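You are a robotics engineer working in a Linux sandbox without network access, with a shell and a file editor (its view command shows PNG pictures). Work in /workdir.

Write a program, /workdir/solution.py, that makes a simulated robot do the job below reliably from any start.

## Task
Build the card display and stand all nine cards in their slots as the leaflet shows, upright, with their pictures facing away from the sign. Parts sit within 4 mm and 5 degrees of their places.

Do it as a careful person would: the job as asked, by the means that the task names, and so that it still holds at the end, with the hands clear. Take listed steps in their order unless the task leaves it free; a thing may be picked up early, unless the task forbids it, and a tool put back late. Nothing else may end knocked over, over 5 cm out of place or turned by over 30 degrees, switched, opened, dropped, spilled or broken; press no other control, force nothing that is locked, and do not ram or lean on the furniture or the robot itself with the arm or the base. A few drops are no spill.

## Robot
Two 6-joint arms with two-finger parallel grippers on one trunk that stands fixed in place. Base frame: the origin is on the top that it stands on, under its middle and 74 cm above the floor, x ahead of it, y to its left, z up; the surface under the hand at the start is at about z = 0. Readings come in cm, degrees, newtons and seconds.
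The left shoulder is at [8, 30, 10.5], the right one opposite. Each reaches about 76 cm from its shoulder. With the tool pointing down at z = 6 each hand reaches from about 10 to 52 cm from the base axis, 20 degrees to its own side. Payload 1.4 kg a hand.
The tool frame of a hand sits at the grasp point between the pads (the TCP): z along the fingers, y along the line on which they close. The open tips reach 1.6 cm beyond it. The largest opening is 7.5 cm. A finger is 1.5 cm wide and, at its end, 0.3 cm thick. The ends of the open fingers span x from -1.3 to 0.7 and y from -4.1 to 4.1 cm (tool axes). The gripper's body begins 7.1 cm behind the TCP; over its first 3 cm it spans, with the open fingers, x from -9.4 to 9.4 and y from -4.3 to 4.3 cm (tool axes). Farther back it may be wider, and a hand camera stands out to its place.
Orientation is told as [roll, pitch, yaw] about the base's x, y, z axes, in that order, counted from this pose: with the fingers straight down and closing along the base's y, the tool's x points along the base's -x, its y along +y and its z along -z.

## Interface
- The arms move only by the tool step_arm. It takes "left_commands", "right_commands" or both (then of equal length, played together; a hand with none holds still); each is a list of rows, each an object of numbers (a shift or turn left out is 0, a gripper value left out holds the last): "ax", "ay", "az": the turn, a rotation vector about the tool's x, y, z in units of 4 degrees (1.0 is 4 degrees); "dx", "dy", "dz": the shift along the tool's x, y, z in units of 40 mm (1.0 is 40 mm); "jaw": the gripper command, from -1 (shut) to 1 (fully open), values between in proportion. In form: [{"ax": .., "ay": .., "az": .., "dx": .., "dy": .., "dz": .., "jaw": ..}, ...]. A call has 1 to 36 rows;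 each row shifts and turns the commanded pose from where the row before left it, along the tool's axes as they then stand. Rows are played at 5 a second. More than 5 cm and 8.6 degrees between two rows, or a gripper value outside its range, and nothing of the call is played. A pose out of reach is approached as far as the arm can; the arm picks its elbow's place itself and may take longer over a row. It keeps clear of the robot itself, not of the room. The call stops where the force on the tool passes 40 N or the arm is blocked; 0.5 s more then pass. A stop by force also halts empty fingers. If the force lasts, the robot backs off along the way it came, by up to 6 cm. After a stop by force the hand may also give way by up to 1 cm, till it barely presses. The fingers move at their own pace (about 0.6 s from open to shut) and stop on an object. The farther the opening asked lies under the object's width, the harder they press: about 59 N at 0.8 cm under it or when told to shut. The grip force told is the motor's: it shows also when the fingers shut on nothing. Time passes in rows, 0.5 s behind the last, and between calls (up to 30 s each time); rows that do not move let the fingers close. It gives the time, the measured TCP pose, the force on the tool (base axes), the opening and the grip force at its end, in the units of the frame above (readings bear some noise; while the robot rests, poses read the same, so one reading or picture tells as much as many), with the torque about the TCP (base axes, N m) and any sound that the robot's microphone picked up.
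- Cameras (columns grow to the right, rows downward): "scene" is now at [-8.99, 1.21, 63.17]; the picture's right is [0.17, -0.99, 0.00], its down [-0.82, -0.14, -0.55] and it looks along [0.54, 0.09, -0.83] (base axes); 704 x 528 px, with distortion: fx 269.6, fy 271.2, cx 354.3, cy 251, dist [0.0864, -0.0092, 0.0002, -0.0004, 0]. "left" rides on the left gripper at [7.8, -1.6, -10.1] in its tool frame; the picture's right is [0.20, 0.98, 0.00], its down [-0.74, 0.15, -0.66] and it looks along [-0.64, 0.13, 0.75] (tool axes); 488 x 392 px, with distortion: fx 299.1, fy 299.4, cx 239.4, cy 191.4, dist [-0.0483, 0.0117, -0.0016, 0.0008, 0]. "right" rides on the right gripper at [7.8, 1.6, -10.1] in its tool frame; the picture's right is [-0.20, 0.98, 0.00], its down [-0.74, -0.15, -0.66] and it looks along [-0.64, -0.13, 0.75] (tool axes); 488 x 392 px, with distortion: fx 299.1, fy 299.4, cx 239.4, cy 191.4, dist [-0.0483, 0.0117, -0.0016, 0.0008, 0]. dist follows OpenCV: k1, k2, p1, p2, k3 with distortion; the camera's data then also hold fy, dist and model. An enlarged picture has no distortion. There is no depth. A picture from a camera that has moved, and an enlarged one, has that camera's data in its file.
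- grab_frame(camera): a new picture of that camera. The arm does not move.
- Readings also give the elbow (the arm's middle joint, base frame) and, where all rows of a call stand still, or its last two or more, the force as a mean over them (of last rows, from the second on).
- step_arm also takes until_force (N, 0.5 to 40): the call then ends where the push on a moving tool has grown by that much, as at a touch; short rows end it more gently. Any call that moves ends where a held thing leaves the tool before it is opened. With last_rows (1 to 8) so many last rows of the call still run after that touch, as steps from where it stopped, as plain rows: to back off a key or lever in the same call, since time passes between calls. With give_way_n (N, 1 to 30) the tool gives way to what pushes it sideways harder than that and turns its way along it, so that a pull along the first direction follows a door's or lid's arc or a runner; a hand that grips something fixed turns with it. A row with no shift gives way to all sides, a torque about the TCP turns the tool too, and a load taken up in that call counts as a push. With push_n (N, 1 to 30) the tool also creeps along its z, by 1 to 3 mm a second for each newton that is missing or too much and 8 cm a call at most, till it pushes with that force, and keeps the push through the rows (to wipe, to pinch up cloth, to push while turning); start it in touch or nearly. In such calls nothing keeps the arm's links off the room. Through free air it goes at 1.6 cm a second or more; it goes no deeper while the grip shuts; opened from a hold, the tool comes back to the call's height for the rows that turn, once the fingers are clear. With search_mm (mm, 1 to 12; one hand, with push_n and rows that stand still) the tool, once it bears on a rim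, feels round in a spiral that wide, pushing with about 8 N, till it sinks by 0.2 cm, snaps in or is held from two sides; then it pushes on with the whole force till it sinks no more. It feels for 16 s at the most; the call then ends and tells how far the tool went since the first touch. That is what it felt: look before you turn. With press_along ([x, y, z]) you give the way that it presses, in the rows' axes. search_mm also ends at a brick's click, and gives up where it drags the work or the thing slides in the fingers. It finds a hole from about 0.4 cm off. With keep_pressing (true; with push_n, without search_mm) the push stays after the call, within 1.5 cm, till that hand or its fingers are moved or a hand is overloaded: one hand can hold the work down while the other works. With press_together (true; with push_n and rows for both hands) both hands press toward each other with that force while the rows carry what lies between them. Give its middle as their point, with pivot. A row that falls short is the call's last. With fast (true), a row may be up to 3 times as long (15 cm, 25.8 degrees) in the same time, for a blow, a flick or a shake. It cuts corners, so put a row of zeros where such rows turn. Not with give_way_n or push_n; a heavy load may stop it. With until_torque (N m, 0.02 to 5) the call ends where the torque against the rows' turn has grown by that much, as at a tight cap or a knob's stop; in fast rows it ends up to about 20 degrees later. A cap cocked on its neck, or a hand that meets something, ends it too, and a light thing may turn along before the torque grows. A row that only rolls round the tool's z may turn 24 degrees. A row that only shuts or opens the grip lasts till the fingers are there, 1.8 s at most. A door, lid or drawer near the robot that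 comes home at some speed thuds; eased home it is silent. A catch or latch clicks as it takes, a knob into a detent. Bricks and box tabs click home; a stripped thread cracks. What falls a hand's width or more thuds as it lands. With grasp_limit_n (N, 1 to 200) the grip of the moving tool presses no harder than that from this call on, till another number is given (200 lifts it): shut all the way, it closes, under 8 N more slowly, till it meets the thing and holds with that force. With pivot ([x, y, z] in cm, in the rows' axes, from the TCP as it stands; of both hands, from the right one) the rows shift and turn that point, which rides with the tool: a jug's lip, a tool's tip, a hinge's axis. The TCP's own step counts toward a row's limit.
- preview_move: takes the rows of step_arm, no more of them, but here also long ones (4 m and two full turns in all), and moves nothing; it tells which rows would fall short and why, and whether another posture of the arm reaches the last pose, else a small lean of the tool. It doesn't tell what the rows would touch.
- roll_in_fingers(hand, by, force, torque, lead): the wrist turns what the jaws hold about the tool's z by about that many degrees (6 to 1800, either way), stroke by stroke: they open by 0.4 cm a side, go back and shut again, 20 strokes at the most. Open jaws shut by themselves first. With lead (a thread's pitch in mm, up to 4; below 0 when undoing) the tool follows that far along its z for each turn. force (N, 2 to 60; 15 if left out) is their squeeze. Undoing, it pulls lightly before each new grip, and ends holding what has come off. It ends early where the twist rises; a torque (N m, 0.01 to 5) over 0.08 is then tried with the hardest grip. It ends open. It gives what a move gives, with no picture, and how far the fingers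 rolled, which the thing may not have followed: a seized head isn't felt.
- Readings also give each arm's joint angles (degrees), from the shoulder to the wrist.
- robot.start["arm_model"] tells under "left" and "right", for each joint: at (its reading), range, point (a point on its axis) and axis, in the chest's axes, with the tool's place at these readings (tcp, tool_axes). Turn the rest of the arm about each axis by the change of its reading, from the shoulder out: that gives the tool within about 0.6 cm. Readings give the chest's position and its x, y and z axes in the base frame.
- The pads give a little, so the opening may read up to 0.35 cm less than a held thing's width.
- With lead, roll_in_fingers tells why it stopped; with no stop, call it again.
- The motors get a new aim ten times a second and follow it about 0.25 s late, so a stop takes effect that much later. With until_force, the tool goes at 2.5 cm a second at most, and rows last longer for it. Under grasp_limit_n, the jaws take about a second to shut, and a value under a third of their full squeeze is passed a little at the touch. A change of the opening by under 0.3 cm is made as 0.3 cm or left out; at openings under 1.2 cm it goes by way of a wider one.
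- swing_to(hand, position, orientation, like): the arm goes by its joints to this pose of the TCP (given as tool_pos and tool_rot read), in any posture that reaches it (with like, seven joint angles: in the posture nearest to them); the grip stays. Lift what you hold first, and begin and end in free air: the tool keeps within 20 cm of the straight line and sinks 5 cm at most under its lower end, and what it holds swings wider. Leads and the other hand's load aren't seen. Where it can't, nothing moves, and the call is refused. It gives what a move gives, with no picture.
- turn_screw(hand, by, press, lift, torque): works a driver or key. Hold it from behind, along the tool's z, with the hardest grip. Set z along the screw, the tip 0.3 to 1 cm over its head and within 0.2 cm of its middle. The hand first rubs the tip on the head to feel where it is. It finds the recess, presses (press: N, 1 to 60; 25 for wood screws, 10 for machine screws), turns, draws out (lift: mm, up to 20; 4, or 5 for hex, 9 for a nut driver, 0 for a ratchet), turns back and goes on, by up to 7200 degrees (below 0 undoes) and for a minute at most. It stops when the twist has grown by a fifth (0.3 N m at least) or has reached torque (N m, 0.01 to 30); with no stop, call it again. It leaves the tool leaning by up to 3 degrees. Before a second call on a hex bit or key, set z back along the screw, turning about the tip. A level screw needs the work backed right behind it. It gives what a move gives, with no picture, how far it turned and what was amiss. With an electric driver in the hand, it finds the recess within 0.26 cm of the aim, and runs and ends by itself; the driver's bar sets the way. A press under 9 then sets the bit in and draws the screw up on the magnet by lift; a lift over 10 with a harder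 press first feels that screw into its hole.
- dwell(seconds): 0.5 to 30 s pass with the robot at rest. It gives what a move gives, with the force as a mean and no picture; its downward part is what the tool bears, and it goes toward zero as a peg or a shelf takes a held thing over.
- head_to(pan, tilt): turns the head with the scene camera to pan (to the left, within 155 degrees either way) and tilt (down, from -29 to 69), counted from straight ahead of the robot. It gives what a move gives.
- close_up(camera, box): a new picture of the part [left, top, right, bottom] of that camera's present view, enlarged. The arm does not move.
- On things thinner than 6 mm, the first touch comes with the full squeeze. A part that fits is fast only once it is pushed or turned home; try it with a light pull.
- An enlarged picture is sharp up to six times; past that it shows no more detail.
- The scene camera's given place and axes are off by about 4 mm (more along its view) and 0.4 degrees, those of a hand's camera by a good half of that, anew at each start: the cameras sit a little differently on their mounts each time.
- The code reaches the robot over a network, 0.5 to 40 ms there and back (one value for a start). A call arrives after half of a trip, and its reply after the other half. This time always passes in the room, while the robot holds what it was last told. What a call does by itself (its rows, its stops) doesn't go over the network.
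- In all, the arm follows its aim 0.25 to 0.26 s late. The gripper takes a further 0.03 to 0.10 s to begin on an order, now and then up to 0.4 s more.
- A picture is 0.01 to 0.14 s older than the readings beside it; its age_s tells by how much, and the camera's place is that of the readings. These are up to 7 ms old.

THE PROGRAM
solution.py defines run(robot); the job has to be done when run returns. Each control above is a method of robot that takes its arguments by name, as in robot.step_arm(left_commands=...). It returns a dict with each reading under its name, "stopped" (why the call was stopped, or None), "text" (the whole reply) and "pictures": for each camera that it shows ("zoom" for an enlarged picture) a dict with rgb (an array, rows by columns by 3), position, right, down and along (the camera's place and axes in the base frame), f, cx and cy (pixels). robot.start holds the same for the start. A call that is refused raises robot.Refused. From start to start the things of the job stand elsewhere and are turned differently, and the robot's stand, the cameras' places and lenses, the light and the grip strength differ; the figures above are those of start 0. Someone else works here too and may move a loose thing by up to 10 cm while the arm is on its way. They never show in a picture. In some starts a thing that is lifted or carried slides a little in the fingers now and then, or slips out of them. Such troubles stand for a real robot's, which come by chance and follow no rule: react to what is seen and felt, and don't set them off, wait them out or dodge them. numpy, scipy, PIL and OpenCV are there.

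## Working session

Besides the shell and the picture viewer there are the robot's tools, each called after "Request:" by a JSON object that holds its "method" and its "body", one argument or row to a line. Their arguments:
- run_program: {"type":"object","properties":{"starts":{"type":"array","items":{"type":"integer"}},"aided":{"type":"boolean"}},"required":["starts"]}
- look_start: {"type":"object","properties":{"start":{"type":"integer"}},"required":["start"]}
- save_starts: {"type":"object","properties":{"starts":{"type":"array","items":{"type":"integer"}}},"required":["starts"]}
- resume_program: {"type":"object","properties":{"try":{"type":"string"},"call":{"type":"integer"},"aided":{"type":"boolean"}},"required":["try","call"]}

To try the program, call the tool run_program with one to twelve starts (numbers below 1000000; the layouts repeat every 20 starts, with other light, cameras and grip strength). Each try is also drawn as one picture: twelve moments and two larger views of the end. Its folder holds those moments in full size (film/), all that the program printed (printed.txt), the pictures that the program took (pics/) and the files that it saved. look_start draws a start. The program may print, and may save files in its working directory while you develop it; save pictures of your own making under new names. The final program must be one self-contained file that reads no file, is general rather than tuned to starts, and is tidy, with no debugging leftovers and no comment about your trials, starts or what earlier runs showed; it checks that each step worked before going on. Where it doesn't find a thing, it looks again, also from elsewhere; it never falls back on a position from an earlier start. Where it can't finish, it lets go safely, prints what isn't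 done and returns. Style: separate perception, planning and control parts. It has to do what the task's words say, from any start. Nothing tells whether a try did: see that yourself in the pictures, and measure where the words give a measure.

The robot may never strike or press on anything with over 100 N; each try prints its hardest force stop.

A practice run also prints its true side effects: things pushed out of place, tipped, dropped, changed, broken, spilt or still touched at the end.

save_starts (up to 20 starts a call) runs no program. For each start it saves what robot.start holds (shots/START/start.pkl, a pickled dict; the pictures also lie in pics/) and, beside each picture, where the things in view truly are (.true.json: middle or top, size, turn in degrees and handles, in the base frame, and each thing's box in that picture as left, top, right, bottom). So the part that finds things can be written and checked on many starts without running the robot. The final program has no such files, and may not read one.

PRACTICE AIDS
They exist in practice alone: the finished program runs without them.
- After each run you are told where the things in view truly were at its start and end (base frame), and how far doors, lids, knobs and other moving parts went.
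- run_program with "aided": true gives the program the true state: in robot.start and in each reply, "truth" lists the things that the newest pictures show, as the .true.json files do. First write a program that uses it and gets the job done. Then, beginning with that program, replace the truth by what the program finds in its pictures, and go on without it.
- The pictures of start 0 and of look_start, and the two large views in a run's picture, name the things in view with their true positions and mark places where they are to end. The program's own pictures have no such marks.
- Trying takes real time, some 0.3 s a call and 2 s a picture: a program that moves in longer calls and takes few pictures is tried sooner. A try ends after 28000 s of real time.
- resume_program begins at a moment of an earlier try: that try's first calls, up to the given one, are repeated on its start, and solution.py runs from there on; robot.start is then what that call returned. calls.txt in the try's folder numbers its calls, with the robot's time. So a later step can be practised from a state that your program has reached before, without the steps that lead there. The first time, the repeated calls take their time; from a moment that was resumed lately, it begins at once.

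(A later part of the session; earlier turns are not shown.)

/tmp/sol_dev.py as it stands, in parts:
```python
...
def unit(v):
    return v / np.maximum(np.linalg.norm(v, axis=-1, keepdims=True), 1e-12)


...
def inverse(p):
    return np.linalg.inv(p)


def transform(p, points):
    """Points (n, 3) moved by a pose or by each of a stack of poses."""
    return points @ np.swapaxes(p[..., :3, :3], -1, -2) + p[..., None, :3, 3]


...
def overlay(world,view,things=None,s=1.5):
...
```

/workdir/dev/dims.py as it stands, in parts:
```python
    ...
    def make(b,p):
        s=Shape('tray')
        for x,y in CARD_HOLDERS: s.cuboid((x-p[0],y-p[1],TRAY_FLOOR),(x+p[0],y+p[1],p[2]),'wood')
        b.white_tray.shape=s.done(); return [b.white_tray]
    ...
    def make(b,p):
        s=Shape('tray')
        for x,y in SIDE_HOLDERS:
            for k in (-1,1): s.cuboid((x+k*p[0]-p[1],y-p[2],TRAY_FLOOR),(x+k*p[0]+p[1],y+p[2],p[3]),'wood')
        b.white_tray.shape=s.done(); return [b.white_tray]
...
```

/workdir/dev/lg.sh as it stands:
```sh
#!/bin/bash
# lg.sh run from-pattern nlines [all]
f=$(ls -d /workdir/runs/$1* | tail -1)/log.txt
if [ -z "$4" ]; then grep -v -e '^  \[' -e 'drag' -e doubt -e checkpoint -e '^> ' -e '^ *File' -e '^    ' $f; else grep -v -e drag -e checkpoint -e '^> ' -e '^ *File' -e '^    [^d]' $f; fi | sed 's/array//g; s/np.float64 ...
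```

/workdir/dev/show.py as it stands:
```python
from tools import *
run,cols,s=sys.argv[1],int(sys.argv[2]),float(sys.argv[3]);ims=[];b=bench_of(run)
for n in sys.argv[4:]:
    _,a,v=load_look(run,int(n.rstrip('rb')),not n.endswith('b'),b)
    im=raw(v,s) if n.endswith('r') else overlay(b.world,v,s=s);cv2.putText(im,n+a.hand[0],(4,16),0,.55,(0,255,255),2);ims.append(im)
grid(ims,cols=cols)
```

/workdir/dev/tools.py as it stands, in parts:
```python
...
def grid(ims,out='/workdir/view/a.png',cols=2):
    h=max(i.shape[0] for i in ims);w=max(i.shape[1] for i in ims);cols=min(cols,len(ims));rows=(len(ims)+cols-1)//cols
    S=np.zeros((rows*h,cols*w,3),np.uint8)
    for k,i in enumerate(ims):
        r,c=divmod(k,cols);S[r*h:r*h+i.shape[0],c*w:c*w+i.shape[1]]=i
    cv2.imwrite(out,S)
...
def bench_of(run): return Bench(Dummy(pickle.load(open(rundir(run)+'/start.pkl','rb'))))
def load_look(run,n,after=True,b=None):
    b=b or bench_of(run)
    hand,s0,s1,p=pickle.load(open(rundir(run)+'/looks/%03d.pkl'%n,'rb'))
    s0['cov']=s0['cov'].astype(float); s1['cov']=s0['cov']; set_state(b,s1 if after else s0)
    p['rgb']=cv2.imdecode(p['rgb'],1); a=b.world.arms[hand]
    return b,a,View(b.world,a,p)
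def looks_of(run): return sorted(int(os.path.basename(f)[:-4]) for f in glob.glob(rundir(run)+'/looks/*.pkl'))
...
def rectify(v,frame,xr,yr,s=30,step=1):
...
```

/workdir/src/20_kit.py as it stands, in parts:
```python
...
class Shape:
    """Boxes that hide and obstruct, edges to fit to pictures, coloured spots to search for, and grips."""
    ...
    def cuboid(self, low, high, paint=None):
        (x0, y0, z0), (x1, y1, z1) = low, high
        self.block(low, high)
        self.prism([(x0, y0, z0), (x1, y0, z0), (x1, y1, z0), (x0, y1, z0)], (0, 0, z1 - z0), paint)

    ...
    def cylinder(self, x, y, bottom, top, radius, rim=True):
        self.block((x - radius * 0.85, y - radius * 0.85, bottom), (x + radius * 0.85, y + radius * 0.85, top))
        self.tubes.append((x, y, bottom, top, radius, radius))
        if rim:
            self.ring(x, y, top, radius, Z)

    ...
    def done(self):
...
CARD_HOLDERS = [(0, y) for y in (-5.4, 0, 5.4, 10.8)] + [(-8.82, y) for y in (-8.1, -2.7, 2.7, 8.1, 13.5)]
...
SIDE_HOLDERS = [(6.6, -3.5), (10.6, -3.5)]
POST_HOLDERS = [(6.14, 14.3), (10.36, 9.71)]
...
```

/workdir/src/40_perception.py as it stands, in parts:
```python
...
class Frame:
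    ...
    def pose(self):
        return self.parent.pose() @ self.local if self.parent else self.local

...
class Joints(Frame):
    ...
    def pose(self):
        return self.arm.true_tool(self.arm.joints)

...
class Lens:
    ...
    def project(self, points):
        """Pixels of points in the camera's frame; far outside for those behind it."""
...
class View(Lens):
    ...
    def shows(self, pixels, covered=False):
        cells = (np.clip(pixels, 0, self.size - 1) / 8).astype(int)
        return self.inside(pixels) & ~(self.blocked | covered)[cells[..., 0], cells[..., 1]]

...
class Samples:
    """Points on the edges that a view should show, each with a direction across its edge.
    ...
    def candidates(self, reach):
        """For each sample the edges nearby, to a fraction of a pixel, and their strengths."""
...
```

Request:
{"method": "run_program", "body": {
  "starts": [1,2,11,12,14,15,17,18]
}}

```text
start 1: the program ran to its end; ended at 407 s after 205 calls; force stops 0; side effects: none; picture: runs/037_start1/film.png
truly, at the start (base frame, cm): display base middle [43.4, -8.4, 2.5], turned 133.0 degrees; stepped side middle [22.6, 22.3, 6.2], turned 135.0 degrees; sign post middle [10.3, 9.4, 10.5], turned 135.0 degrees; stepped side middle [19.7, 25.1, 6.2], turned 135.0 degrees; sign post middle [10.5, 15.6, 10.5], turned 135.0 degrees; display sign middle [61.3, -20.8, 2.8], turned -138.0 degrees; card shelf middle [74.3, -35.0, 1.3], turned -138.0 degrees; red tree card middle [24.7, 15.1, 5.0], turned 135.0 degrees; blue star card middle [29.1, 7.0, 5.0], turned 135.0 degrees; yellow bauble card middle [17.1, 7.5, 5.0], turned 135.0 degrees; card shelf middle [69.8, -30.1, 1.3], turned -138.0 degrees; green heart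 card middle [36.7, 14.6, 5.0], turned 135.0 degrees; pink snowman card middle [28.6, 18.9, 5.0], turned 135.0 degrees; purple wreath card middle [32.9, 10.8, 5.0], turned 135.0 degrees; card shelf middle [65.4, -25.2, 1.3], turned -138.0 degrees; orange gift card middle [25.2, 3.2, 5.0], turned 135.0 degrees
truly, at the end (base frame, cm): display base middle [40.1, -14.0, 2.5], turned 55.0 degrees; stepped side middle [22.2, 22.8, 6.2], turned 136.0 degrees; sign post middle [10.0, 9.9, 10.5], turned 135.0 degrees; stepped side middle [48.4, -5.2, 6.3], turned 55.0 degrees; sign post middle [10.2, 16.1, 10.5], turned 135.0 degrees; display sign middle [61.3, -20.9, 2.8], turned -137.0 degrees; card shelf middle [74.3, -35.0, 1.3], turned -137.0 degrees; red tree card middle [24.4, 15.8, 5.0], turned 136.0 degrees; blue star card middle [28.8, 7.6, 5.0], turned 136.0 degrees; yellow bauble card middle [16.8, 8.0, 5.0], turned 135.0 degrees; card shelf middle [69.8, -30.2, 1.3], turned -137.0 degrees; green heart card middle [36.4, 15.3, 5.0], turned 136.0 degrees; pink snowman card middle [28.2, 19.6, 5.0], turned 135.0 degrees; purple wreath card middle [32.5, 11.5, 5.0], turned 136.0 degrees; card shelf middle [65.4, -25.3, 1.3], turned -137.0 degrees; orange gift card middle [25.0, 3.8, 5.0], turned 136.0 degrees
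 ~^^^^^^^^^^^^^
  File "solution.py", line 2222, in take
    self.grasp(part, leg, station.tools[0], station.exits[0])
    ~~~~~~~~~~^^^^^^^^^^^^^^^^^^^^^^^^^^^^^^^^^^^^^^^^^^^^^^^
  File "solution.py", line 2200, in grasp
    raise Astray(part)
<run_path>.Astray: the side is not where it should be

undone 16 ['left side']

start 2: the program ran to its end; ended at 453 s after 214 calls; force stops 0; side effects: none; picture: runs/037_start2/film.png
truly, at the start (base frame, cm): display base middle [42.0, -10.4, 2.5], turned 139.0 degrees; stepped side middle [22.6, 22.3, 6.2], turned 135.0 degrees; sign post middle [10.3, 9.4, 10.5], turned 135.0 degrees; stepped side middle [19.7, 25.1, 6.2], turned 135.0 degrees; sign post middle [10.5, 15.6, 10.5], turned 135.0 degrees; display sign middle [61.3, -21.2, 2.8], turned -140.0 degrees; card shelf middle [73.7, -35.9, 1.3], turned -140.0 degrees; red tree card middle [24.7, 15.1, 5.0], turned 135.0 degrees; blue star card middle [29.1, 7.0, 5.0], turned 135.0 degrees; yellow bauble card middle [17.1, 7.5, 5.0], turned 135.0 degrees; card shelf middle [69.4, -30.8, 1.3], turned -140.0 degrees; green heart card middle [36.7, 14.6, 5.0], turned 135.0 degrees; pink snowman card middle [28.6, 18.9, 5.0], turned 135.0 degrees; purple wreath card middle [32.9, 10.8, 5.0], turned 135.0 degrees; card shelf middle [65.2, -25.8, 1.3], turned -140.0 degrees; orange gift card middle [25.2, 3.2, 5.0], turned 135.0 degrees
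truly, at the end (base frame, cm): display base middle [40.4, -15.5, 2.5], turned 53.0 degrees; stepped side middle [22.2, 22.7, 6.2], turned 136.0 degrees; sign post middle [10.1, 9.7, 10.5], turned 136.0 degrees; stepped side middle [48.9, -6.9, 6.3], turned 53.0 degrees; sign post middle [10.3, 15.9, 10.5], turned 136.0 degrees; display sign middle [61.4, -21.3, 2.8], turned -140.0 degrees; card shelf middle [73.8, -36.0, 1.3], turned -140.0 degrees; red tree card middle [24.5, 15.5, 5.0], turned 136.0 degrees; blue star card middle [28.9, 7.5, 5.0], turned 136.0 degrees; yellow bauble card middle [16.9, 7.9, 5.0], turned 136.0 degrees; card shelf middle [69.5, -31.0, 1.3], turned -140.0 degrees; green heart card middle [36.4, 15.2, 5.0], turned 136.0 degrees; pink snowman card middle [28.3, 19.4, 5.0], turned 136.0 degrees; purple wreath card middle [32.7, 11.3, 5.0], turned 136.0 degrees; card shelf middle [65.2, -25.9, 1.3], turned -140.0 degrees; orange gift card middle [25.1, 3.6, 5.0], turned 136.0 degrees
 ~^^^^^^^^^^^^^
  File "solution.py", line 2222, in take
    self.grasp(part, leg, station.tools[0], station.exits[0])
    ~~~~~~~~~~^^^^^^^^^^^^^^^^^^^^^^^^^^^^^^^^^^^^^^^^^^^^^^^
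  File "solution.py", line 2200, in grasp
    raise Astray(part)
<run_path>.Astray: the side is not where it should be

undone 16 ['left side']

start 11: the program ran to its end; ended at 1207 s after 653 calls; force stops 0; side effects: none; picture: runs/037_start11/film.png
truly, at the start (base frame, cm): display base middle [42.0, -9.8, 2.5], turned 132.0 degrees; stepped side middle [22.6, 22.3, 6.2], turned 135.0 degrees; sign post middle [10.3, 9.4, 10.5], turned 135.0 degrees; stepped side middle [19.7, 25.1, 6.2], turned 135.0 degrees; sign post middle [10.5, 15.6, 10.5], turned 135.0 degrees; display sign middle [60.1, -22.4, 2.8], turned -132.0 degrees; card shelf middle [74.4, -35.2, 1.3], turned -132.0 degrees; red tree card middle [24.7, 15.1, 5.0], turned 135.0 degrees; blue star card middle [29.1, 7.0, 5.0], turned 135.0 degrees; yellow bauble card middle [17.1, 7.5, 5.0], turned 135.0 degrees; card shelf middle [69.5, -30.8, 1.3], turned -132.0 degrees; green heart card middle [36.7, 14.6, 5.0], turned 135.0 degrees; pink snowman card middle [28.6, 18.9, 5.0], turned 135.0 degrees; purple wreath card middle [32.9, 10.8, 5.0], turned 135.0 degrees; card shelf middle [64.6, -26.4, 1.3], turned -132.0 degrees; orange gift card middle [25.2, 3.2, 5.0], turned 135.0 degrees
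truly, at the end (base frame, cm): display base middle [40.4, -15.8, 2.5], turned 53.0 degrees; stepped side middle [34.6, -26.5, 6.3], turned 53.0 degrees; sign post middle [39.4, -4.5, 12.2], turned 53.0 degrees; stepped side middle [48.9, -7.2, 6.3], turned 53.0 degrees; sign post middle [29.2, -18.1, 12.2], turned 81.0 degrees; display sign middle [34.3, -11.3, 21.9], turned 53.0 degrees; card shelf middle [38.2, -14.1, 10.8], turned -127.0 degrees; red tree card middle [40.7, -25.2, 8.6], turned 53.0 degrees; blue star card middle [45.5, -19.6, 8.7], turned 53.0 degrees; yellow bauble card middle [49.8, -13.7, 9.2], turned 53.0 degrees; card shelf middle [41.8, -16.8, 7.8], turned -127.0 degrees; green heart card middle [36.6, 14.8, 5.0], turned 135.0 degrees; pink snowman card middle [28.5, 19.0, 5.0], turned 135.0 degrees; purple wreath card middle [32.8, 10.9, 5.0], turned 135.0 degrees; card shelf middle [45.4, -19.6, 4.8], turned -127.0 degrees; orange gift card middle [25.2, 3.3, 5.0], turned 135.0 degrees
t, finger_opening(leg.width), GRIP_LEEWAY)
  File "solution.py", line 2158, in approach
    bench.go(arm, way[-1], opening)
    ~~~~~~~~^^^^^^^^^^^^^^^^^^^^^^^
  File "solution.py", line 1984, in go
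    raise Trouble(f"the {arm.hand} arm finds no way")
<run_path>.Trouble: the right arm finds no way

undone 6 ['green card']

start 12: the program ran to its end; ended at 2003 s after 1123 calls; force stops 0; side effects: none; picture: runs/037_start12/film.png
truly, at the start (base frame, cm): display base middle [46.7, -8.4, 2.5], turned 138.0 degrees; stepped side middle [23.1, 22.0, 6.2], turned 137.0 degrees; sign post middle [11.2, 8.7, 10.5], turned 137.0 degrees; stepped side middle [20.1, 24.8, 6.2], turned 137.0 degrees; sign post middle [11.3, 15.0, 10.5], turned 137.0 degrees; display sign middle [62.1, -22.9, 2.8], turned -136.0 degrees; card shelf middle [75.5, -36.7, 1.3], turned -136.0 degrees; red tree card middle [25.5, 15.0, 5.0], turned 137.0 degrees; blue star card middle [30.1, 7.0, 5.0], turned 137.0 degrees; yellow bauble card middle [18.1, 7.1, 5.0], turned 137.0 degrees; card shelf middle [70.9, -32.0, 1.3], turned -136.0 degrees; green heart card middle [37.5, 14.9, 5.0], turned 137.0 degrees; pink snowman card middle [29.2, 18.9, 5.0], turned 137.0 degrees; purple wreath card middle [33.8, 10.9, 5.0], turned 137.0 degrees; card shelf middle [66.3, -27.2, 1.3], turned -136.0 degrees; orange gift card middle [26.4, 3.0, 5.0], turned 137.0 degrees
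truly, at the end (base frame, cm): display base middle [40.0, -13.8, 2.5], turned 54.0 degrees; stepped side middle [48.4, -5.1, 6.3], turned 54.0 degrees; sign post middle [38.8, -2.5, 12.2], turned 38.0 degrees; stepped side middle [34.4, -24.6, 6.3], turned 54.0 degrees; sign post middle [28.8, -16.2, 12.2], turned 81.0 degrees; display sign middle [33.7, -9.3, 21.9], turned 54.0 degrees; card shelf middle [37.7, -12.2, 10.8], turned -126.0 degrees; red tree card middle [40.4, -23.0, 8.6], turned 54.0 degrees; blue star card middle [44.6, -17.2, 8.6], turned 54.0 degrees; yellow bauble card middle [49.2, -11.5, 8.7], turned 54.0 degrees; card shelf middle [41.4, -14.8, 7.8], turned -126.0 degrees; green heart card middle [36.8, -20.4, 11.6], turned 54.0 degrees; pink snowman card middle [41.4, -14.8, 11.7], turned 55.0 degrees; purple wreath card middle [45.3, -8.5, 11.6], turned 54.0 degrees; card shelf middle [45.0, -17.4, 4.8], turned -126.0 degrees; orange gift card middle [33.3, -18.0, 14.7], turned 54.0 degrees
undone 0 []

start 14: the program ran to its end; ended at 1185 s after 659 calls; force stops 0; side effects: none; picture: runs/037_start14/film.png
truly, at the start (base frame, cm): display base middle [44.6, -7.1, 2.5], turned 138.0 degrees; stepped side middle [22.6, 22.3, 6.2], turned 135.0 degrees; sign post middle [10.3, 9.4, 10.5], turned 135.0 degrees; stepped side middle [19.7, 25.1, 6.2], turned 135.0 degrees; sign post middle [10.5, 15.6, 10.5], turned 135.0 degrees; display sign middle [60.8, -21.4, 2.8], turned -135.0 degrees; card shelf middle [74.5, -35.0, 1.3], turned -135.0 degrees; red tree card middle [24.7, 15.1, 5.0], turned 135.0 degrees; blue star card middle [29.1, 7.0, 5.0], turned 135.0 degrees; yellow bauble card middle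 [17.1, 7.5, 5.0], turned 135.0 degrees; card shelf middle [69.8, -30.3, 1.3], turned -135.0 degrees; green heart card middle [36.7, 14.6, 5.0], turned 135.0 degrees; pink snowman card middle [28.6, 18.9, 5.0], turned 135.0 degrees; purple wreath card middle [32.9, 10.8, 5.0], turned 135.0 degrees; card shelf middle [65.1, -25.7, 1.3], turned -135.0 degrees; orange gift card middle [25.2, 3.2, 5.0], turned 135.0 degrees
truly, at the end (base frame, cm): display base middle [40.7, -15.9, 2.5], turned 52.0 degrees; stepped side middle [34.7, -26.4, 6.3], turned 52.0 degrees; sign post middle [40.0, -4.5, 12.2], turned 51.0 degrees; stepped side middle [49.5, -7.5, 6.3], turned 52.0 degrees; sign post middle [29.5, -17.9, 12.2], turned 80.0 degrees; display sign middle [34.7, -11.2, 21.9], turned 52.0 degrees; card shelf middle [38.7, -14.2, 10.8], turned -128.0 degrees; red tree card middle [41.3, -25.4, 8.7], turned 51.0 degrees; blue star card middle [46.0, -19.9, 8.6], turned 52.0 degrees; yellow bauble card middle [49.9, -13.8, 8.6], turned 52.0 degrees; card shelf middle [42.1, -17.0, 7.8], turned -128.0 degrees; green heart card middle [36.6, 14.9, 5.0], turned 135.0 degrees; pink snowman card middle [28.4, 19.2, 5.0], turned 135.0 degrees; purple wreath card middle [32.8, 11.0, 5.0], turned 135.0 degrees; card shelf middle [45.8, -19.7, 4.8], turned -128.0 degrees; orange gift card middle [25.1, 3.4, 5.0], turned 135.0 degrees
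t, finger_opening(leg.width), GRIP_LEEWAY)
  File "solution.py", line 2158, in approach
    bench.go(arm, way[-1], opening)
    ~~~~~~~~^^^^^^^^^^^^^^^^^^^^^^^
  File "solution.py", line 1984, in go
    raise Trouble(f"the {arm.hand} arm finds no way")
<run_path>.Trouble: the right arm finds no way

undone 6 ['green card']

start 15: the program ran to its end; ended at 1480 s after 888 calls; force stops 0; side effects: none; picture: runs/037_start15/film.png
truly, at the start (base frame, cm): display base middle [43.2, -10.4, 2.5], turned 127.0 degrees; stepped side middle [22.6, 22.3, 6.2], turned 135.0 degrees; sign post middle [10.3, 9.4, 10.5], turned 135.0 degrees; stepped side middle [19.7, 25.1, 6.2], turned 135.0 degrees; sign post middle [10.5, 15.6, 10.5], turned 135.0 degrees; display sign middle [61.4, -24.2, 2.8], turned -137.0 degrees; card shelf middle [74.5, -38.2, 1.3], turned -137.0 degrees; red tree card middle [24.7, 15.1, 5.0], turned 135.0 degrees; blue star card middle [29.1, 7.0, 5.0], turned 135.0 degrees; yellow bauble card middle [17.1, 7.5, 5.0], turned 135.0 degrees; card shelf middle [70.0, -33.4, 1.3], turned -137.0 degrees; green heart card middle [36.7, 14.6, 5.0], turned 135.0 degrees; pink snowman card middle [28.6, 18.9, 5.0], turned 135.0 degrees; purple wreath card middle [32.9, 10.8, 5.0], turned 135.0 degrees; card shelf middle [65.5, -28.6, 1.3], turned -137.0 degrees; orange gift card middle [25.2, 3.2, 5.0], turned 135.0 degrees
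truly, at the end (base frame, cm): display base middle [40.9, -15.9, 2.5], turned 52.0 degrees; stepped side middle [34.9, -26.5, 6.3], turned 52.0 degrees; sign post middle [40.2, -4.6, 12.2], turned 51.0 degrees; stepped side middle [49.6, -7.5, 6.3], turned 52.0 degrees; sign post middle [29.7, -18.0, 12.2], turned 83.0 degrees; display sign middle [35.0, -11.3, 21.9], turned 52.0 degrees; card shelf middle [38.7, -14.2, 10.8], turned -128.0 degrees; red tree card middle [41.7, -25.8, 8.6], turned 52.0 degrees; blue star card middle [45.8, -19.8, 8.7], turned 52.0 degrees; yellow bauble card middle [50.6, -14.3, 8.6], turned 52.0 degrees; card shelf middle [42.3, -17.0, 7.8], turned -128.0 degrees; green heart card middle [36.7, 14.6, 5.0], turned 135.0 degrees; pink snowman card middle [28.5, 18.9, 5.0], turned 135.0 degrees; purple wreath card middle [32.8, 10.8, 5.0], turned 135.0 degrees; card shelf middle [45.9, -19.8, 4.8], turned -128.0 degrees; orange gift card middle [25.2, 3.1, 5.0], turned 135.0 degrees
t, finger_opening(leg.width), GRIP_LEEWAY)
  File "solution.py", line 2158, in approach
    bench.go(arm, way[-1], opening)
    ~~~~~~~~^^^^^^^^^^^^^^^^^^^^^^^
  File "solution.py", line 1984, in go
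    raise Trouble(f"the {arm.hand} arm finds no way")
<run_path>.Trouble: the right arm finds no way

undone 6 ['green card']

start 17: the program ran to its end; ended at 1910 s after 1355 calls; force stops 0; side effects: yellow greeting card is still touched; picture: runs/037_start17/film.png
truly, at the start (base frame, cm): display base middle [43.8, -11.6, 2.5], turned 134.0 degrees; stepped side middle [24.0, 21.7, 6.2], turned 132.0 degrees; sign post middle [11.1, 9.4, 10.5], turned 132.0 degrees; stepped side middle [21.3, 24.7, 6.2], turned 132.0 degrees; sign post middle [11.7, 15.6, 10.5], turned 132.0 degrees; display sign middle [59.5, -23.4, 2.8], turned -135.0 degrees; card shelf middle [73.1, -36.9, 1.3], turned -135.0 degrees; red tree card middle [25.8, 14.5, 5.0], turned 132.0 degrees; blue star card middle [29.8, 6.1, 5.0], turned 132.0 degrees; yellow bauble card middle [17.8, 7.2, 5.0], turned 132.0 degrees; card shelf middle [68.4, -32.3, 1.3], turned -135.0 degrees; green heart card middle [37.8, 13.4, 5.0], turned 132.0 degrees; pink snowman card middle [29.8, 18.1, 5.0], turned 132.0 degrees; purple wreath card middle [33.8, 9.8, 5.0], turned 132.0 degrees; card shelf middle [63.7, -27.6, 1.3], turned -135.0 degrees; orange gift card middle [25.8, 2.5, 5.0], turned 132.0 degrees
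truly, at the end (base frame, cm): display base middle [40.9, -14.8, 2.5], turned 53.0 degrees; stepped side middle [35.1, -25.4, 6.3], turned 53.0 degrees; sign post middle [39.9, -3.4, 12.2], turned 51.0 degrees; stepped side middle [49.5, -6.2, 6.3], turned 53.0 degrees; display sign middle [34.9, -10.3, 21.9], turned 53.0 degrees; card shelf middle [38.8, -13.1, 10.8], turned -127.0 degrees; red tree card middle [25.5, 15.1, 5.0], turned 132.0 degrees; blue star card middle [29.4, 6.7, 5.0], turned 132.0 degrees; yellow bauble card middle [50.2, -12.9, 14.9], turned 53.0 degrees; card shelf middle [42.4, -15.8, 7.8], turned -127.0 degrees; green heart card middle [37.4, 13.9, 5.0], turned 132.0 degrees; pink snowman card middle [29.6, 18.7, 5.0], turned 132.0 degrees; purple wreath card middle [33.4, 10.3, 5.0], turned 132.0 degrees; card shelf middle [46.0, -18.4, 4.8], turned -127.0 degrees; teal snowflake card middle [21.5, 11.5, 5.0], turned 132.0 degrees; shelf tray middle [66.4, -30.1, 0.6], turned 135.0 degrees
          ~^^^^^^^^^^^^^
  File "solution.py", line 2448, in fill
    self.hands.put_in(legs[-1].arm, place)
    ~~~~~~~~~~~~~~~~~^^^^^^^^^^^^^^^^^^^^^
  File "solution.py", line 2257, in put_in
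    raise Trouble(f"the {place.name} does not go in")
<run_path>.Trouble: the yellow card does not go in

undone 9 ['red card']

start 18: the program ran to its end; ended at 623 s after 327 calls; force stops 0; side effects: none; picture: runs/037_start18/film.png
truly, at the start (base frame, cm): display base middle [43.1, -11.7, 2.5], turned 133.0 degrees; stepped side middle [22.6, 22.3, 6.2], turned 135.0 degrees; sign post middle [10.3, 9.4, 10.5], turned 135.0 degrees; stepped side middle [19.7, 25.1, 6.2], turned 135.0 degrees; sign post middle [10.5, 15.6, 10.5], turned 135.0 degrees; display sign middle [60.9, -24.8, 2.8], turned -134.0 degrees; card shelf middle [74.6, -38.3, 1.3], turned -134.0 degrees; red tree card middle [24.7, 15.1, 5.0], turned 135.0 degrees; blue star card middle [29.1, 7.0, 5.0], turned 135.0 degrees; yellow bauble card middle [17.1, 7.5, 5.0], turned 135.0 degrees; card shelf middle [69.9, -33.7, 1.3], turned -134.0 degrees; green heart card middle [36.7, 14.6, 5.0], turned 135.0 degrees; pink snowman card middle [28.6, 18.9, 5.0], turned 135.0 degrees; purple wreath card middle [32.9, 10.8, 5.0], turned 135.0 degrees; card shelf middle [65.2, -29.1, 1.3], turned -134.0 degrees; orange gift card middle [25.2, 3.2, 5.0], turned 135.0 degrees
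truly, at the end (base frame, cm): display base middle [40.7, -16.3, 2.5], turned 53.0 degrees; stepped side middle [49.4, -7.8, 6.3], turned 53.0 degrees; sign post middle [10.2, 9.4, 10.5], turned 135.0 degrees; stepped side middle [34.8, -26.9, 6.3], turned 53.0 degrees; sign post middle [10.5, 15.6, 10.5], turned 135.0 degrees; display sign middle [60.9, -24.8, 2.8], turned -135.0 degrees; card shelf middle [69.6, -33.0, 1.3], turned -131.0 degrees; red tree card middle [24.7, 15.1, 5.0], turned 135.0 degrees; blue star card middle [29.1, 7.0, 5.0], turned 135.0 degrees; yellow bauble card middle [17.1, 7.5, 5.0], turned 135.0 degrees; card shelf middle [42.2, -17.4, 7.8], turned -127.0 degrees; green heart card middle [36.7, 14.6, 5.0], turned 135.0 degrees; pink snowman card middle [28.6, 19.0, 5.0], turned 135.0 degrees; purple wreath card middle [32.9, 10.8, 5.0], turned 135.0 degrees; card shelf middle [45.8, -20.1, 4.8], turned -127.0 degrees; orange gift card middle [25.2, 3.2, 5.0], turned 135.0 degrees
ench.confirm(trouble.thing)
    ~~~~~~~~~~~~~~~~~~^^^^^^^^^^^^^^^
  File "solution.py", line 2102, in confirm
    self.find(thing)
    ~~~~~~~~~^^^^^^^
  File "solution.py", line 2116, in find
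    raise Trouble(f"the {thing.name} is not to be found")
<run_path>.Trouble: the shelf is not to be found

undone 13 ['back shelf']
```

View /workdir/runs/037_start12/film.png

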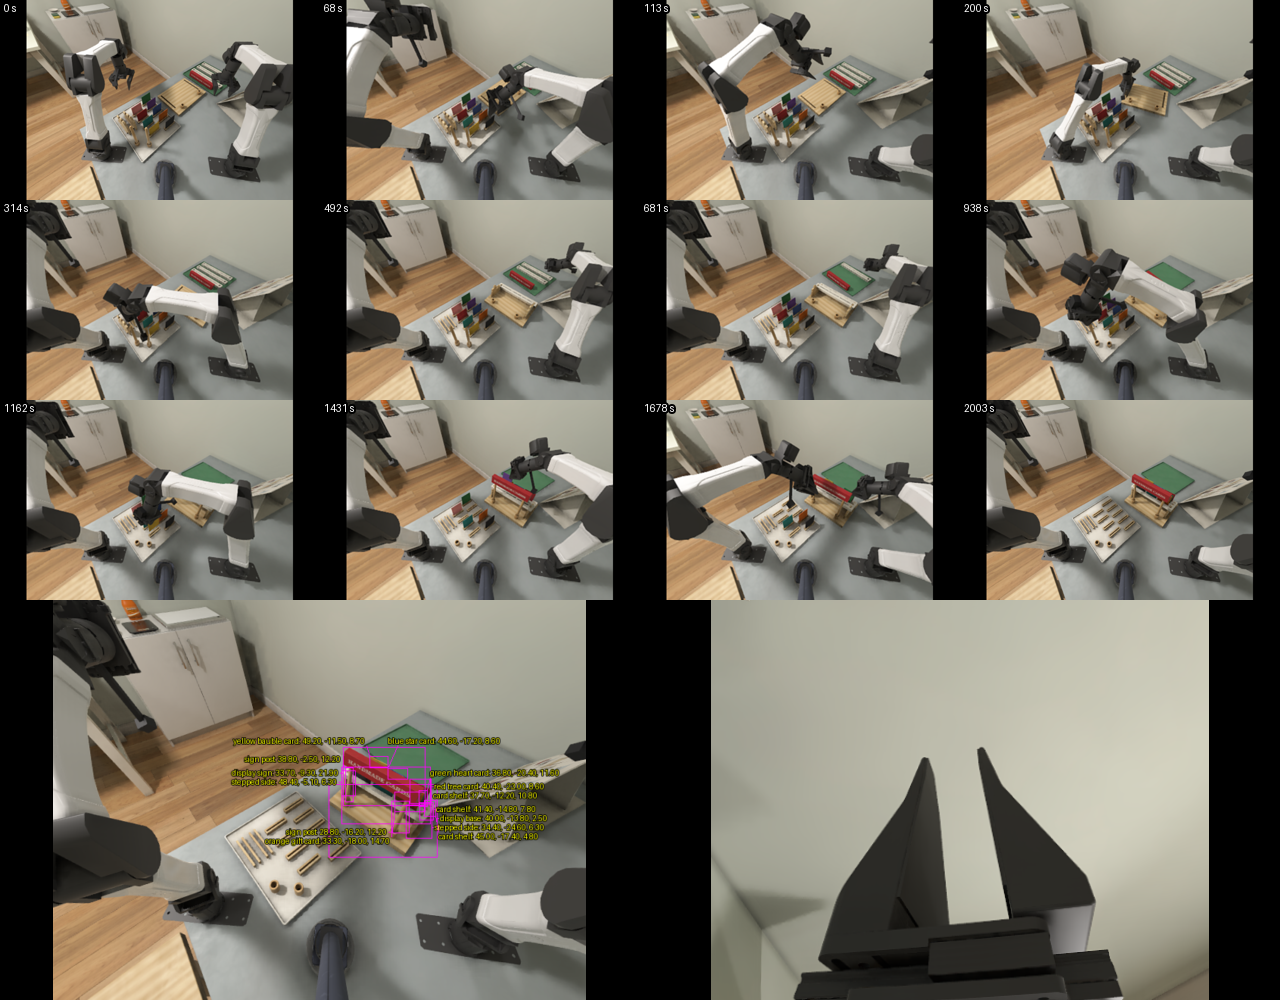

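```bash
cd /workdir; for r in 1 2 11 12 14 15 17 18; do echo "== $r"; grep -a -e TROUBLE -e '!!' runs/037_start$r/log.txt | cut -c1-110 | uniq -c | head -12;  grep -a 'lined up' runs/037_start$r/log.txt | awk '{n=$3 ($3=="sign"?"":$4); c[n]++; if(!(n in o)){o[n]=++k; nm[k]=n}} END{for(i=1;i<=k;i++) printf "%s:%d ",nm[i],c[nm[i]]; print ""}'; done; ls runs/037_start12 | grep -v cp_
```

```text
== 1
      3 TROUBLE Astray the side is not where it should be
rightside:1 
== 2
      3 TROUBLE Astray the side is not where it should be
rightside:1 
== 11
      3 TROUBLE Astray the side is not where it should be
      1 !! miss [-0.13  1.64 -3.22  1.73  0.34 -0.23] [-13.18  54.76  36.63  51.7   65.57 -94.93]
      1 TROUBLE Stopped the right arm did not arrive
      1 !! miss [-0.07 -2.63  0.62 -1.22  0.41 -0.1 ] [23.95 46.24 43.56 69.49 48.01 67.95]
      1 TROUBLE Stopped the left arm did not arrive
      3 TROUBLE Trouble the right arm finds no way
rightside:1 leftside:2 frontshelf:1 middleshelf:1 backshelf:1 rightpost:2 leftpost:1 sign:1 yellowcard:1 bluecard:1 redcard:1 
== 12
      1 TROUBLE Trouble there is no way to bring the back shelf
      1 TROUBLE Astray the sign is not where it should be
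      1 !! miss [-0.16 -1.71  3.97 -2.63  0.22  0.12] [ 22.39  48.59  26.14  86.6   77.96 -30.09]
      1 TROUBLE Stopped the right arm did not arrive
      3 TROUBLE Trouble the right arm finds no way
rightside:1 leftside:1 frontshelf:1 middleshelf:1 backshelf:1 rightpost:1 leftpost:1 sign:1 yellowcard:1 bluecard:1 redcard:2 purplecard:1 pinkcard:1 greencard:6 blackcard:1 tealcard:1 orangecard:4 
== 14
      1 TROUBLE Astray the shelf is not where it should be
      3 TROUBLE Trouble the right arm finds no way
rightside:1 leftside:1 frontshelf:1 middleshelf:1 backshelf:1 rightpost:1 leftpost:1 sign:1 yellowcard:4 bluecard:2 redcard:1 
== 15
      1 TROUBLE Astray the shelf is not where it should be
      1 TROUBLE Trouble the blue card does not go in
      3 TROUBLE Trouble the right arm finds no way
rightside:1 leftside:1 frontshelf:1 middleshelf:1 backshelf:1 rightpost:1 leftpost:1 sign:1 yellowcard:2 bluecard:15 redcard:2 
== 17
      1 TROUBLE Astray the side is not where it should be
      1 !! miss [ 0.1  -1.31  2.7  -1.05  0.03  0.2 ] [-14.14  49.12  48.95  52.42  58.14 -53.73]
      1 TROUBLE Stopped the right arm did not arrive
      1 TROUBLE Astray the shelf is not where it should be
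      3 TROUBLE Trouble the yellow card does not go in
rightside:3 leftside:1 frontshelf:1 middleshelf:1 backshelf:1 rightpost:2 leftpost:1 sign:1 yellowcard:48 
== 18
      1 !! miss [-0.09 -1.82  3.97 -1.8  -0.06 -0.06] [-16.02  62.95  31.43  52.53  65.04 -95.82]
      1 TROUBLE Stopped the right arm did not arrive
      1 TROUBLE Astray the shelf is not where it should be
rightside:1 leftside:1 frontshelf:1 middleshelf:1 
calls.txt
film
film.png
log.txt
looks
pics
plays.pkl
printed.txt
solution.py
start.pkl
```

```bash
cd /workdir; dev/lg.sh 037_start1/ 'placed right side' 24 all; echo; dev/lg.sh 037_start2 'placed right side' 14
```

```text
placed right side 0.75 [-0.01 -0.01 -0.1 ] [-0.2 0. -0.2]
plan left side -2.93 [('left', ([0. , -5.5, 2.6]), ([-0. , 0.5 , -0.87])), ('right', ([0. , 5.5, 8.3]), ([0. , -0.91, -0.41]))]
 approach left side way 16 moved [0.02 0.01 0.01] match 0.90
 closed 2.13 of 0.9
TROUBLE Astray the side is not where it should be
plan left side -2.93 [('left', ([0. , -5.5, 2.6]), ([-0. , 0.5 , -0.87])), ('right', ([0. , 5.5, 8.3]), ([0. , -0.91, -0.41]))]
 approach left side way 16 moved [0.01 0.02 0. ] match 0.87
 closed 2.13 of 0.9
TROUBLE Astray the side is not where it should be
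plan left side -2.94 [('left', ([0. , -5.5, 2.6]), ([-0. , 0.5 , -0.87])), ('right', ([0. , 5.5, 8.3]), ([0. , -0.91, -0.41]))]
 approach left side way 16 moved [-0. 0.02 -0.01] match 0.93
 closed 2.13 of 0.9
TROUBLE Astray the side is not where it should be
plan left side -2.95 [('left', ([0. , -5.5, 2.6]), ([-0. , 0.5 , -0.87])), ('right', ([0. , 5.5, 8.3]), ([0. , -0.91, -0.41]))]grep: /workdir/runs/037_start1/start.pkl/log.txt: Not a directory
```

```bash
cd /workdir; sed -i 's#runs/$1\* |#runs/$1 /workdir/runs/$1_* 2>/dev/null |#' dev/lg.sh; sed -i "s#def rundir(r): .*#def rundir(r): return sorted(glob.glob(f'/workdir/runs/{r}')+glob.glob(f'/workdir/runs/{r}_*'))[-1]#" dev/tools.py; dev/lg.sh 037_start1 'placed right side' 10 all; cd dev; cat > /tmp/t.py <<'EOF'
import sys; sys.path.insert(0,'/workdir/dev')
from tools import *
b=bench_of('037_start2')
ns=looks_of('037_start2'); print(ns[-12:])
ims=[]
for n in ns[-4:]:
    _,a,v=load_look('037_start2',n,True,b); ims.append(overlay(b.world,v,s=1.3))
grid(ims)
EOF
python3 /tmp/t.py
```

```text
placed right side 0.80 [-0.06 0.03 -0.01] [0.2 0.3 0.1]
plan left side -2.88 [('left', ([0. , -5.5, 2.6]), ([-0. , 0.5 , -0.87])), ('right', ([0. , 5.5, 8.3]), ([0. , -0.91, -0.41]))]
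 [162] look left z1.0 white tray 157/0.67
 doubt 0.37
 approach left side way 16 moved [0.05 0.04 0.03] match 0.87
 closed 2.15 of 0.9
TROUBLE Astray the side is not where it should be
 [171] look left z1.0 base 11/0.43X white tray 377/0.57
plan left side -2.89 [('left', ([0. , -5.5, 2.6]), ([-0. , 0.5 , -0.87])), ('right', ([0. , 5.5, 8.3]), ([0. , -0.91, -0.41]))]
 [173] look left z1.0 white tray 164/0.66
[144, 151, 153, 164, 167, 170, 179, 181, 190, 192, 202, 204]
```

View /workdir/view/a.png

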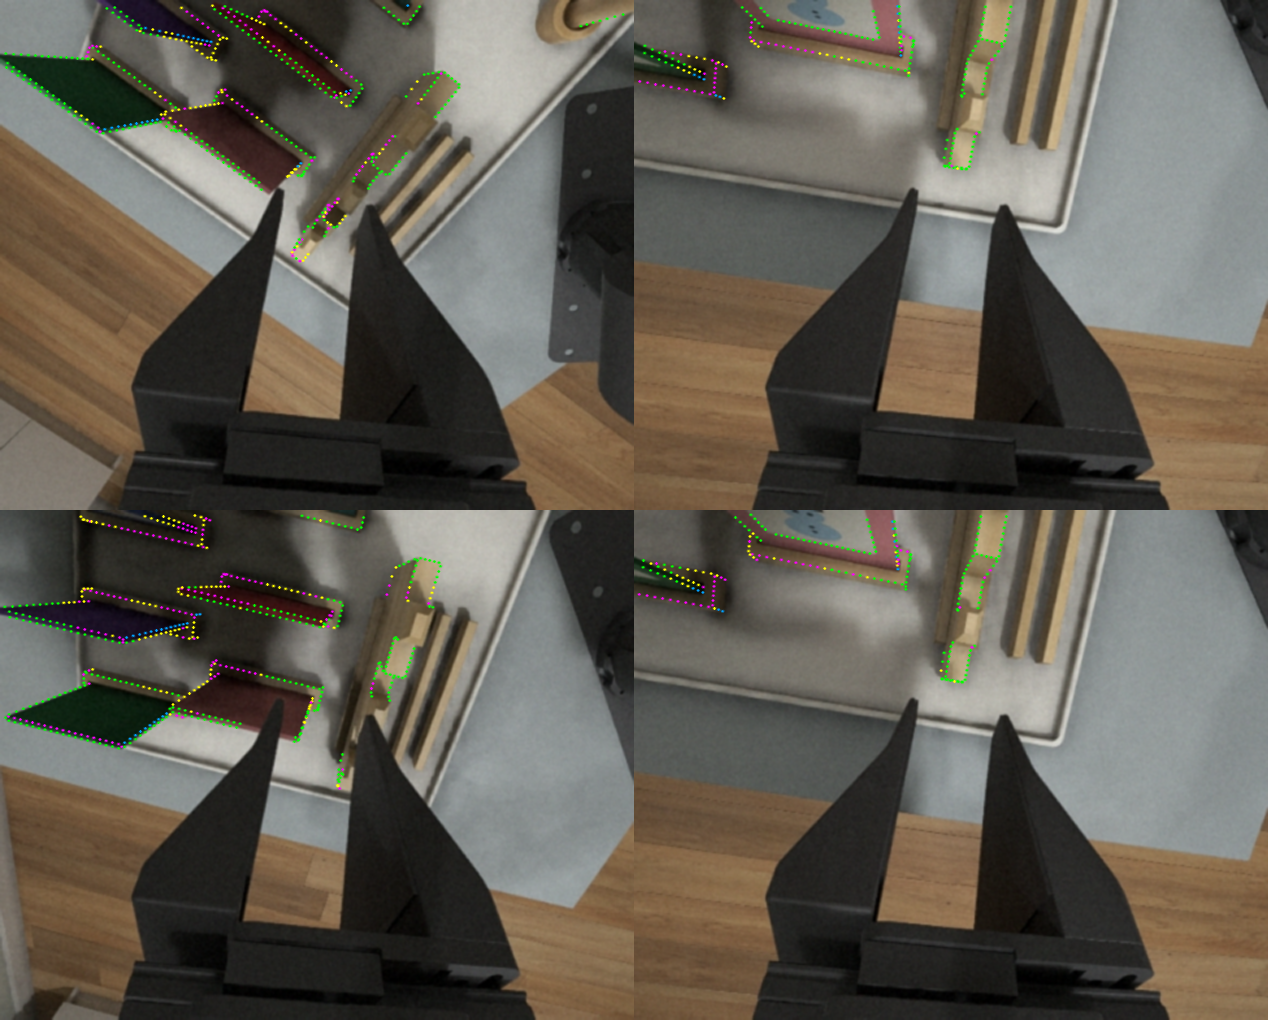

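```bash
cd /workdir/dev; cat > /tmp/t.py <<'EOF'
import sys; sys.path.insert(0,'/workdir/dev')
from tools import *
run='037_start12'
b=bench_of(run); best=[]
for n in looks_of(run)[-60:]:
    _,a,v=load_look(run,n,True,b)
    T=b.white_tray.pose(); c=v.camera.pose()
    P=transform(T,np.array([(x,y,1.5) for x in (-4,4,12) for y in (-9,-3,3)]))
    px=v.project(transform(inverse(c),P)); sh=v.shows(px).sum()
    d=c[:3,3]-P.mean(0); best.append((sh*unit(d)[2]/np.linalg.norm(d)*30,n))
print(sorted(best)[::-1][:4])
ims=[]
for _,n in sorted(best)[::-1][:2]:
    _,a,v=load_look(run,n,True,b); ims.append(rectify(v,b.white_tray.pose()@pose(1.75*Z),(-6,14),(-11,7),32))
grid(ims)
EOF
python3 /tmp/t.py; cd ..; dev/lg.sh 037_start18 'placed middle' 30 all
```

```text
[(np.float64(5.246654215064962), 1004), (np.float64(5.1469867302364385), 1013), (np.float64(4.396433164857674), 802), (np.float64(4.252565991263232), 1047)]
placed middle shelf 0.95 [0. -0.05 0.04] [0.5 -0.1 0. ]
plan back shelf -inf []
rake 568 gap 0.95 slack 13.3 swing 31 [0.6 0.27 -0.75]
!! miss [-0.09 -1.82 3.97 -1.8 -0.06 -0.06] [-16.02 62.95 31.43 52.53 65.04 -95.82]
TROUBLE Stopped the right arm did not arrive
plan back shelf -inf []
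rake 582 gap 0.85 slack 14.5 swing 31 [0.6 0.3 -0.75]
 [288] look right z1.0 green tray 217/0.08X
TROUBLE Astray the shelf is not where it should be
 [292] look right z1.0 base 75/0.68 green tray 200/0.19X
 [294] look right z1.0 base 17/1.00 green tray 195/0.23X
 [297] look right z1.0 base 286/0.96 green tray 207/0.35X
 [299] look right z1.0 green tray 265/0.40X
 [301] look right z1.0 base 499/0.89 white tray 42/0.90 green tray 136/0.37X
 [303] look left z1.0 base 385/0.84 white tray 278/0.77 green tray 96/0.61
 [305] look right z1.0 base 525/0.85 white tray 8/0.95X green tray 133/0.35X
 [307] look left z1.0 base 122/0.91 green tray 108/0.38X
 [309] look left z1.0 base 412/0.92 white tray 115/0.72
 [311] look right z1.0 base 207/0.87 green tray 60/0.34X
 [313] look left z1.0 white tray 453/0.82
 [315] look right z1.0 base 60/0.61 white tray 380/0.70
 [317] look right z1.0 base 146/0.97 green tray 180/0.30X
 [319] look left z1.0 
 [321] look right z1.0 base 71/0.88 white tray 231/0.72
 [323] look left z1.0 base 114/0.90 green tray 77/0.04X
Traceback (most recent call last):
<run_path>.Astray: the shelf is not where it should be

During handling of the above exception, another exception occurred:
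```

View /workdir/view/a.png

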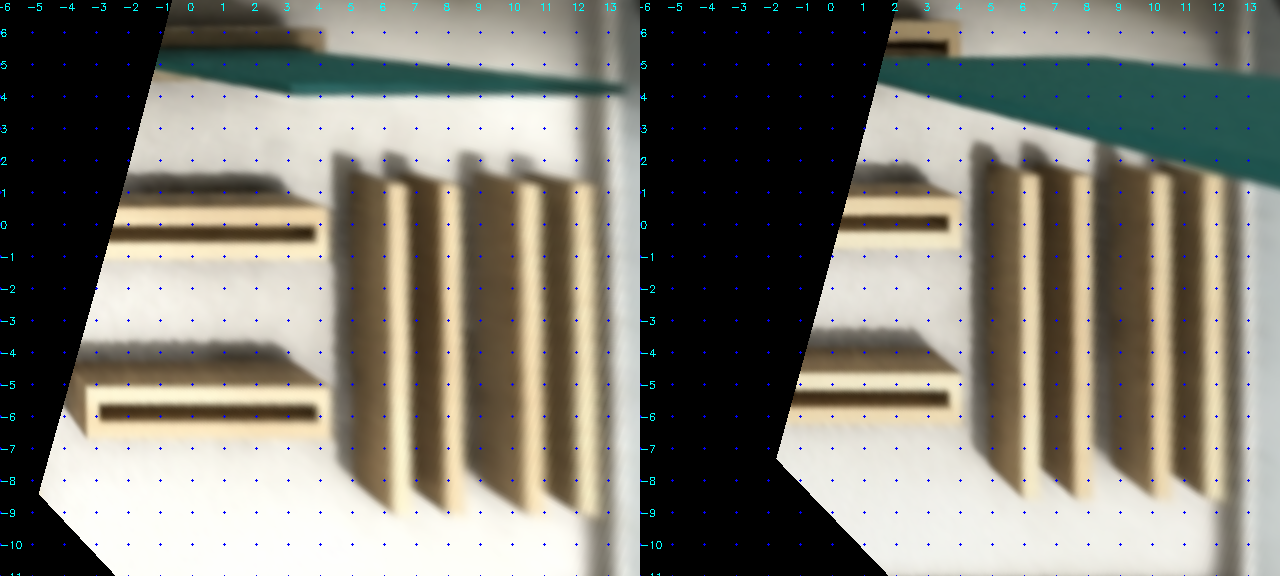

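```bash
cd /workdir/dev; cat > dims2.py <<'EOF'
from tools import *
from scipy.optimize import minimize
def gather(runs,pick,step=1):
    out=[]
    for run in runs:
        for n in looks_of(run)[::step]:
            b,a,v=load_look(run,n,True)
            if pick(b,v,n): out.append((b,v))
    return out
def score(data,thing_of,shape):
    tot=0;cnt=0
    for b,v in data:
        t=thing_of(b); old=t.shape; t.shape=shape
        s=Samples(b.world,v,[t],6.0); t.shape=old
        if len(s.rows)<5: continue
        off,st=s.candidates(3.0); f=(st*np.exp(-(off/1.0)**2)).max(1); tot+=(f*s.weight).sum(); cnt+=s.weight.sum()
    return tot/cnt
def scan(data,thing_of,make,p,steps,rounds=2):
    p=list(p)
    for r in range(rounds):
        for k,s in enumerate(steps):
            vals=[p[k]+s*j/(1+r) for j in range(-3,4)]
            sc=[score(data,thing_of,make(*(p[:k]+[x]+p[k+1:]))) for x in vals]
            p[k]=vals[int(np.argmax(sc))]
            if r==rounds-1: print(k,'%.3f'%p[k],np.round(sc,2))
    return p
EOF
cat > /tmp/t.py <<'EOF'
import sys; sys.path.insert(0,'/workdir/dev')
from dims2 import *
def pick(b,v,n):
    if not b.white_tray.known or n<30: return False
    c=v.camera.pose(); P=transform(b.white_tray.pose(),np.array([(0,0,2.),(8,-3,2)])); px=v.project(transform(inverse(c),P))
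    return v.shows(px).all() and np.linalg.norm(c[:3,3]-P[0])<42
data=gather(['037_start12','037_start14','037_start15'],pick,2); print(len(data))
def cards(top,hx,hy):
    s=Shape('tray')
    for x,y in CARD_HOLDERS: s.cuboid((x-hx,y-hy,.5),(x+hx,y+hy,top),'wood')
    return s.done()
def rails(top,out,inn,y0,y1):
    s=Shape('tray')
    for x,y in SIDE_HOLDERS:
        for a,b in ((-out,-inn),(inn,out)): s.cuboid((x+a,y+y0,.5),(x+b,y+y1,top),'wood')
    return s.done()
def posts(top,r):
    s=Shape('wood')
    for x,y in POST_HOLDERS: s.cylinder(x,y,.5,top,r)
    return s.done()
W=lambda b:b.white_tray
print(scan(data,W,cards,(2.05,3.7,.78),(.15,.06,.05)))
print(scan(data,W,rails,(2.3,1.08,.52,-5,5),(.15,.05,.05,.1,.1)))
print(scan(data,W,posts,(3.45,1.2),(.2,.08)))
EOF
time python3 /tmp/t.py; python3 show.py 037_start18 3 0.9 288 292 297 299 303 305
```

```text
19
0 1.825 [0.27 0.3  0.36 0.42 0.44 0.38 0.32]
1 3.700 [0.39 0.41 0.43 0.44 0.44 0.42 0.4 ]
2 0.780 [0.26 0.33 0.4  0.44 0.43 0.39 0.33]
[1.8249999999999997, 3.7, 0.78]
0 1.850 [0.29 0.31 0.38 0.45 0.41 0.32 0.26]
1 1.105 [0.4  0.42 0.43 0.45 0.45 0.45 0.43]
2 0.495 [0.4  0.42 0.44 0.45 0.45 0.45 0.44]
3 -4.950 [0.45 0.45 0.45 0.45 0.45 0.45 0.44]
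4 5.000 [0.44 0.44 0.45 0.45 0.45 0.44 0.43]
[1.8499999999999999, 1.105, 0.49500000000000005, -4.95, 5.0]
0 3.250 [0.41 0.46 0.53 0.59 0.56 0.46 0.4 ]
1 1.160 [0.42 0.54 0.61 0.59 0.48 0.35 0.25]
[3.25, 1.16]
real	0m51.225s
user	0m50.543s
sys	0m0.425s
```

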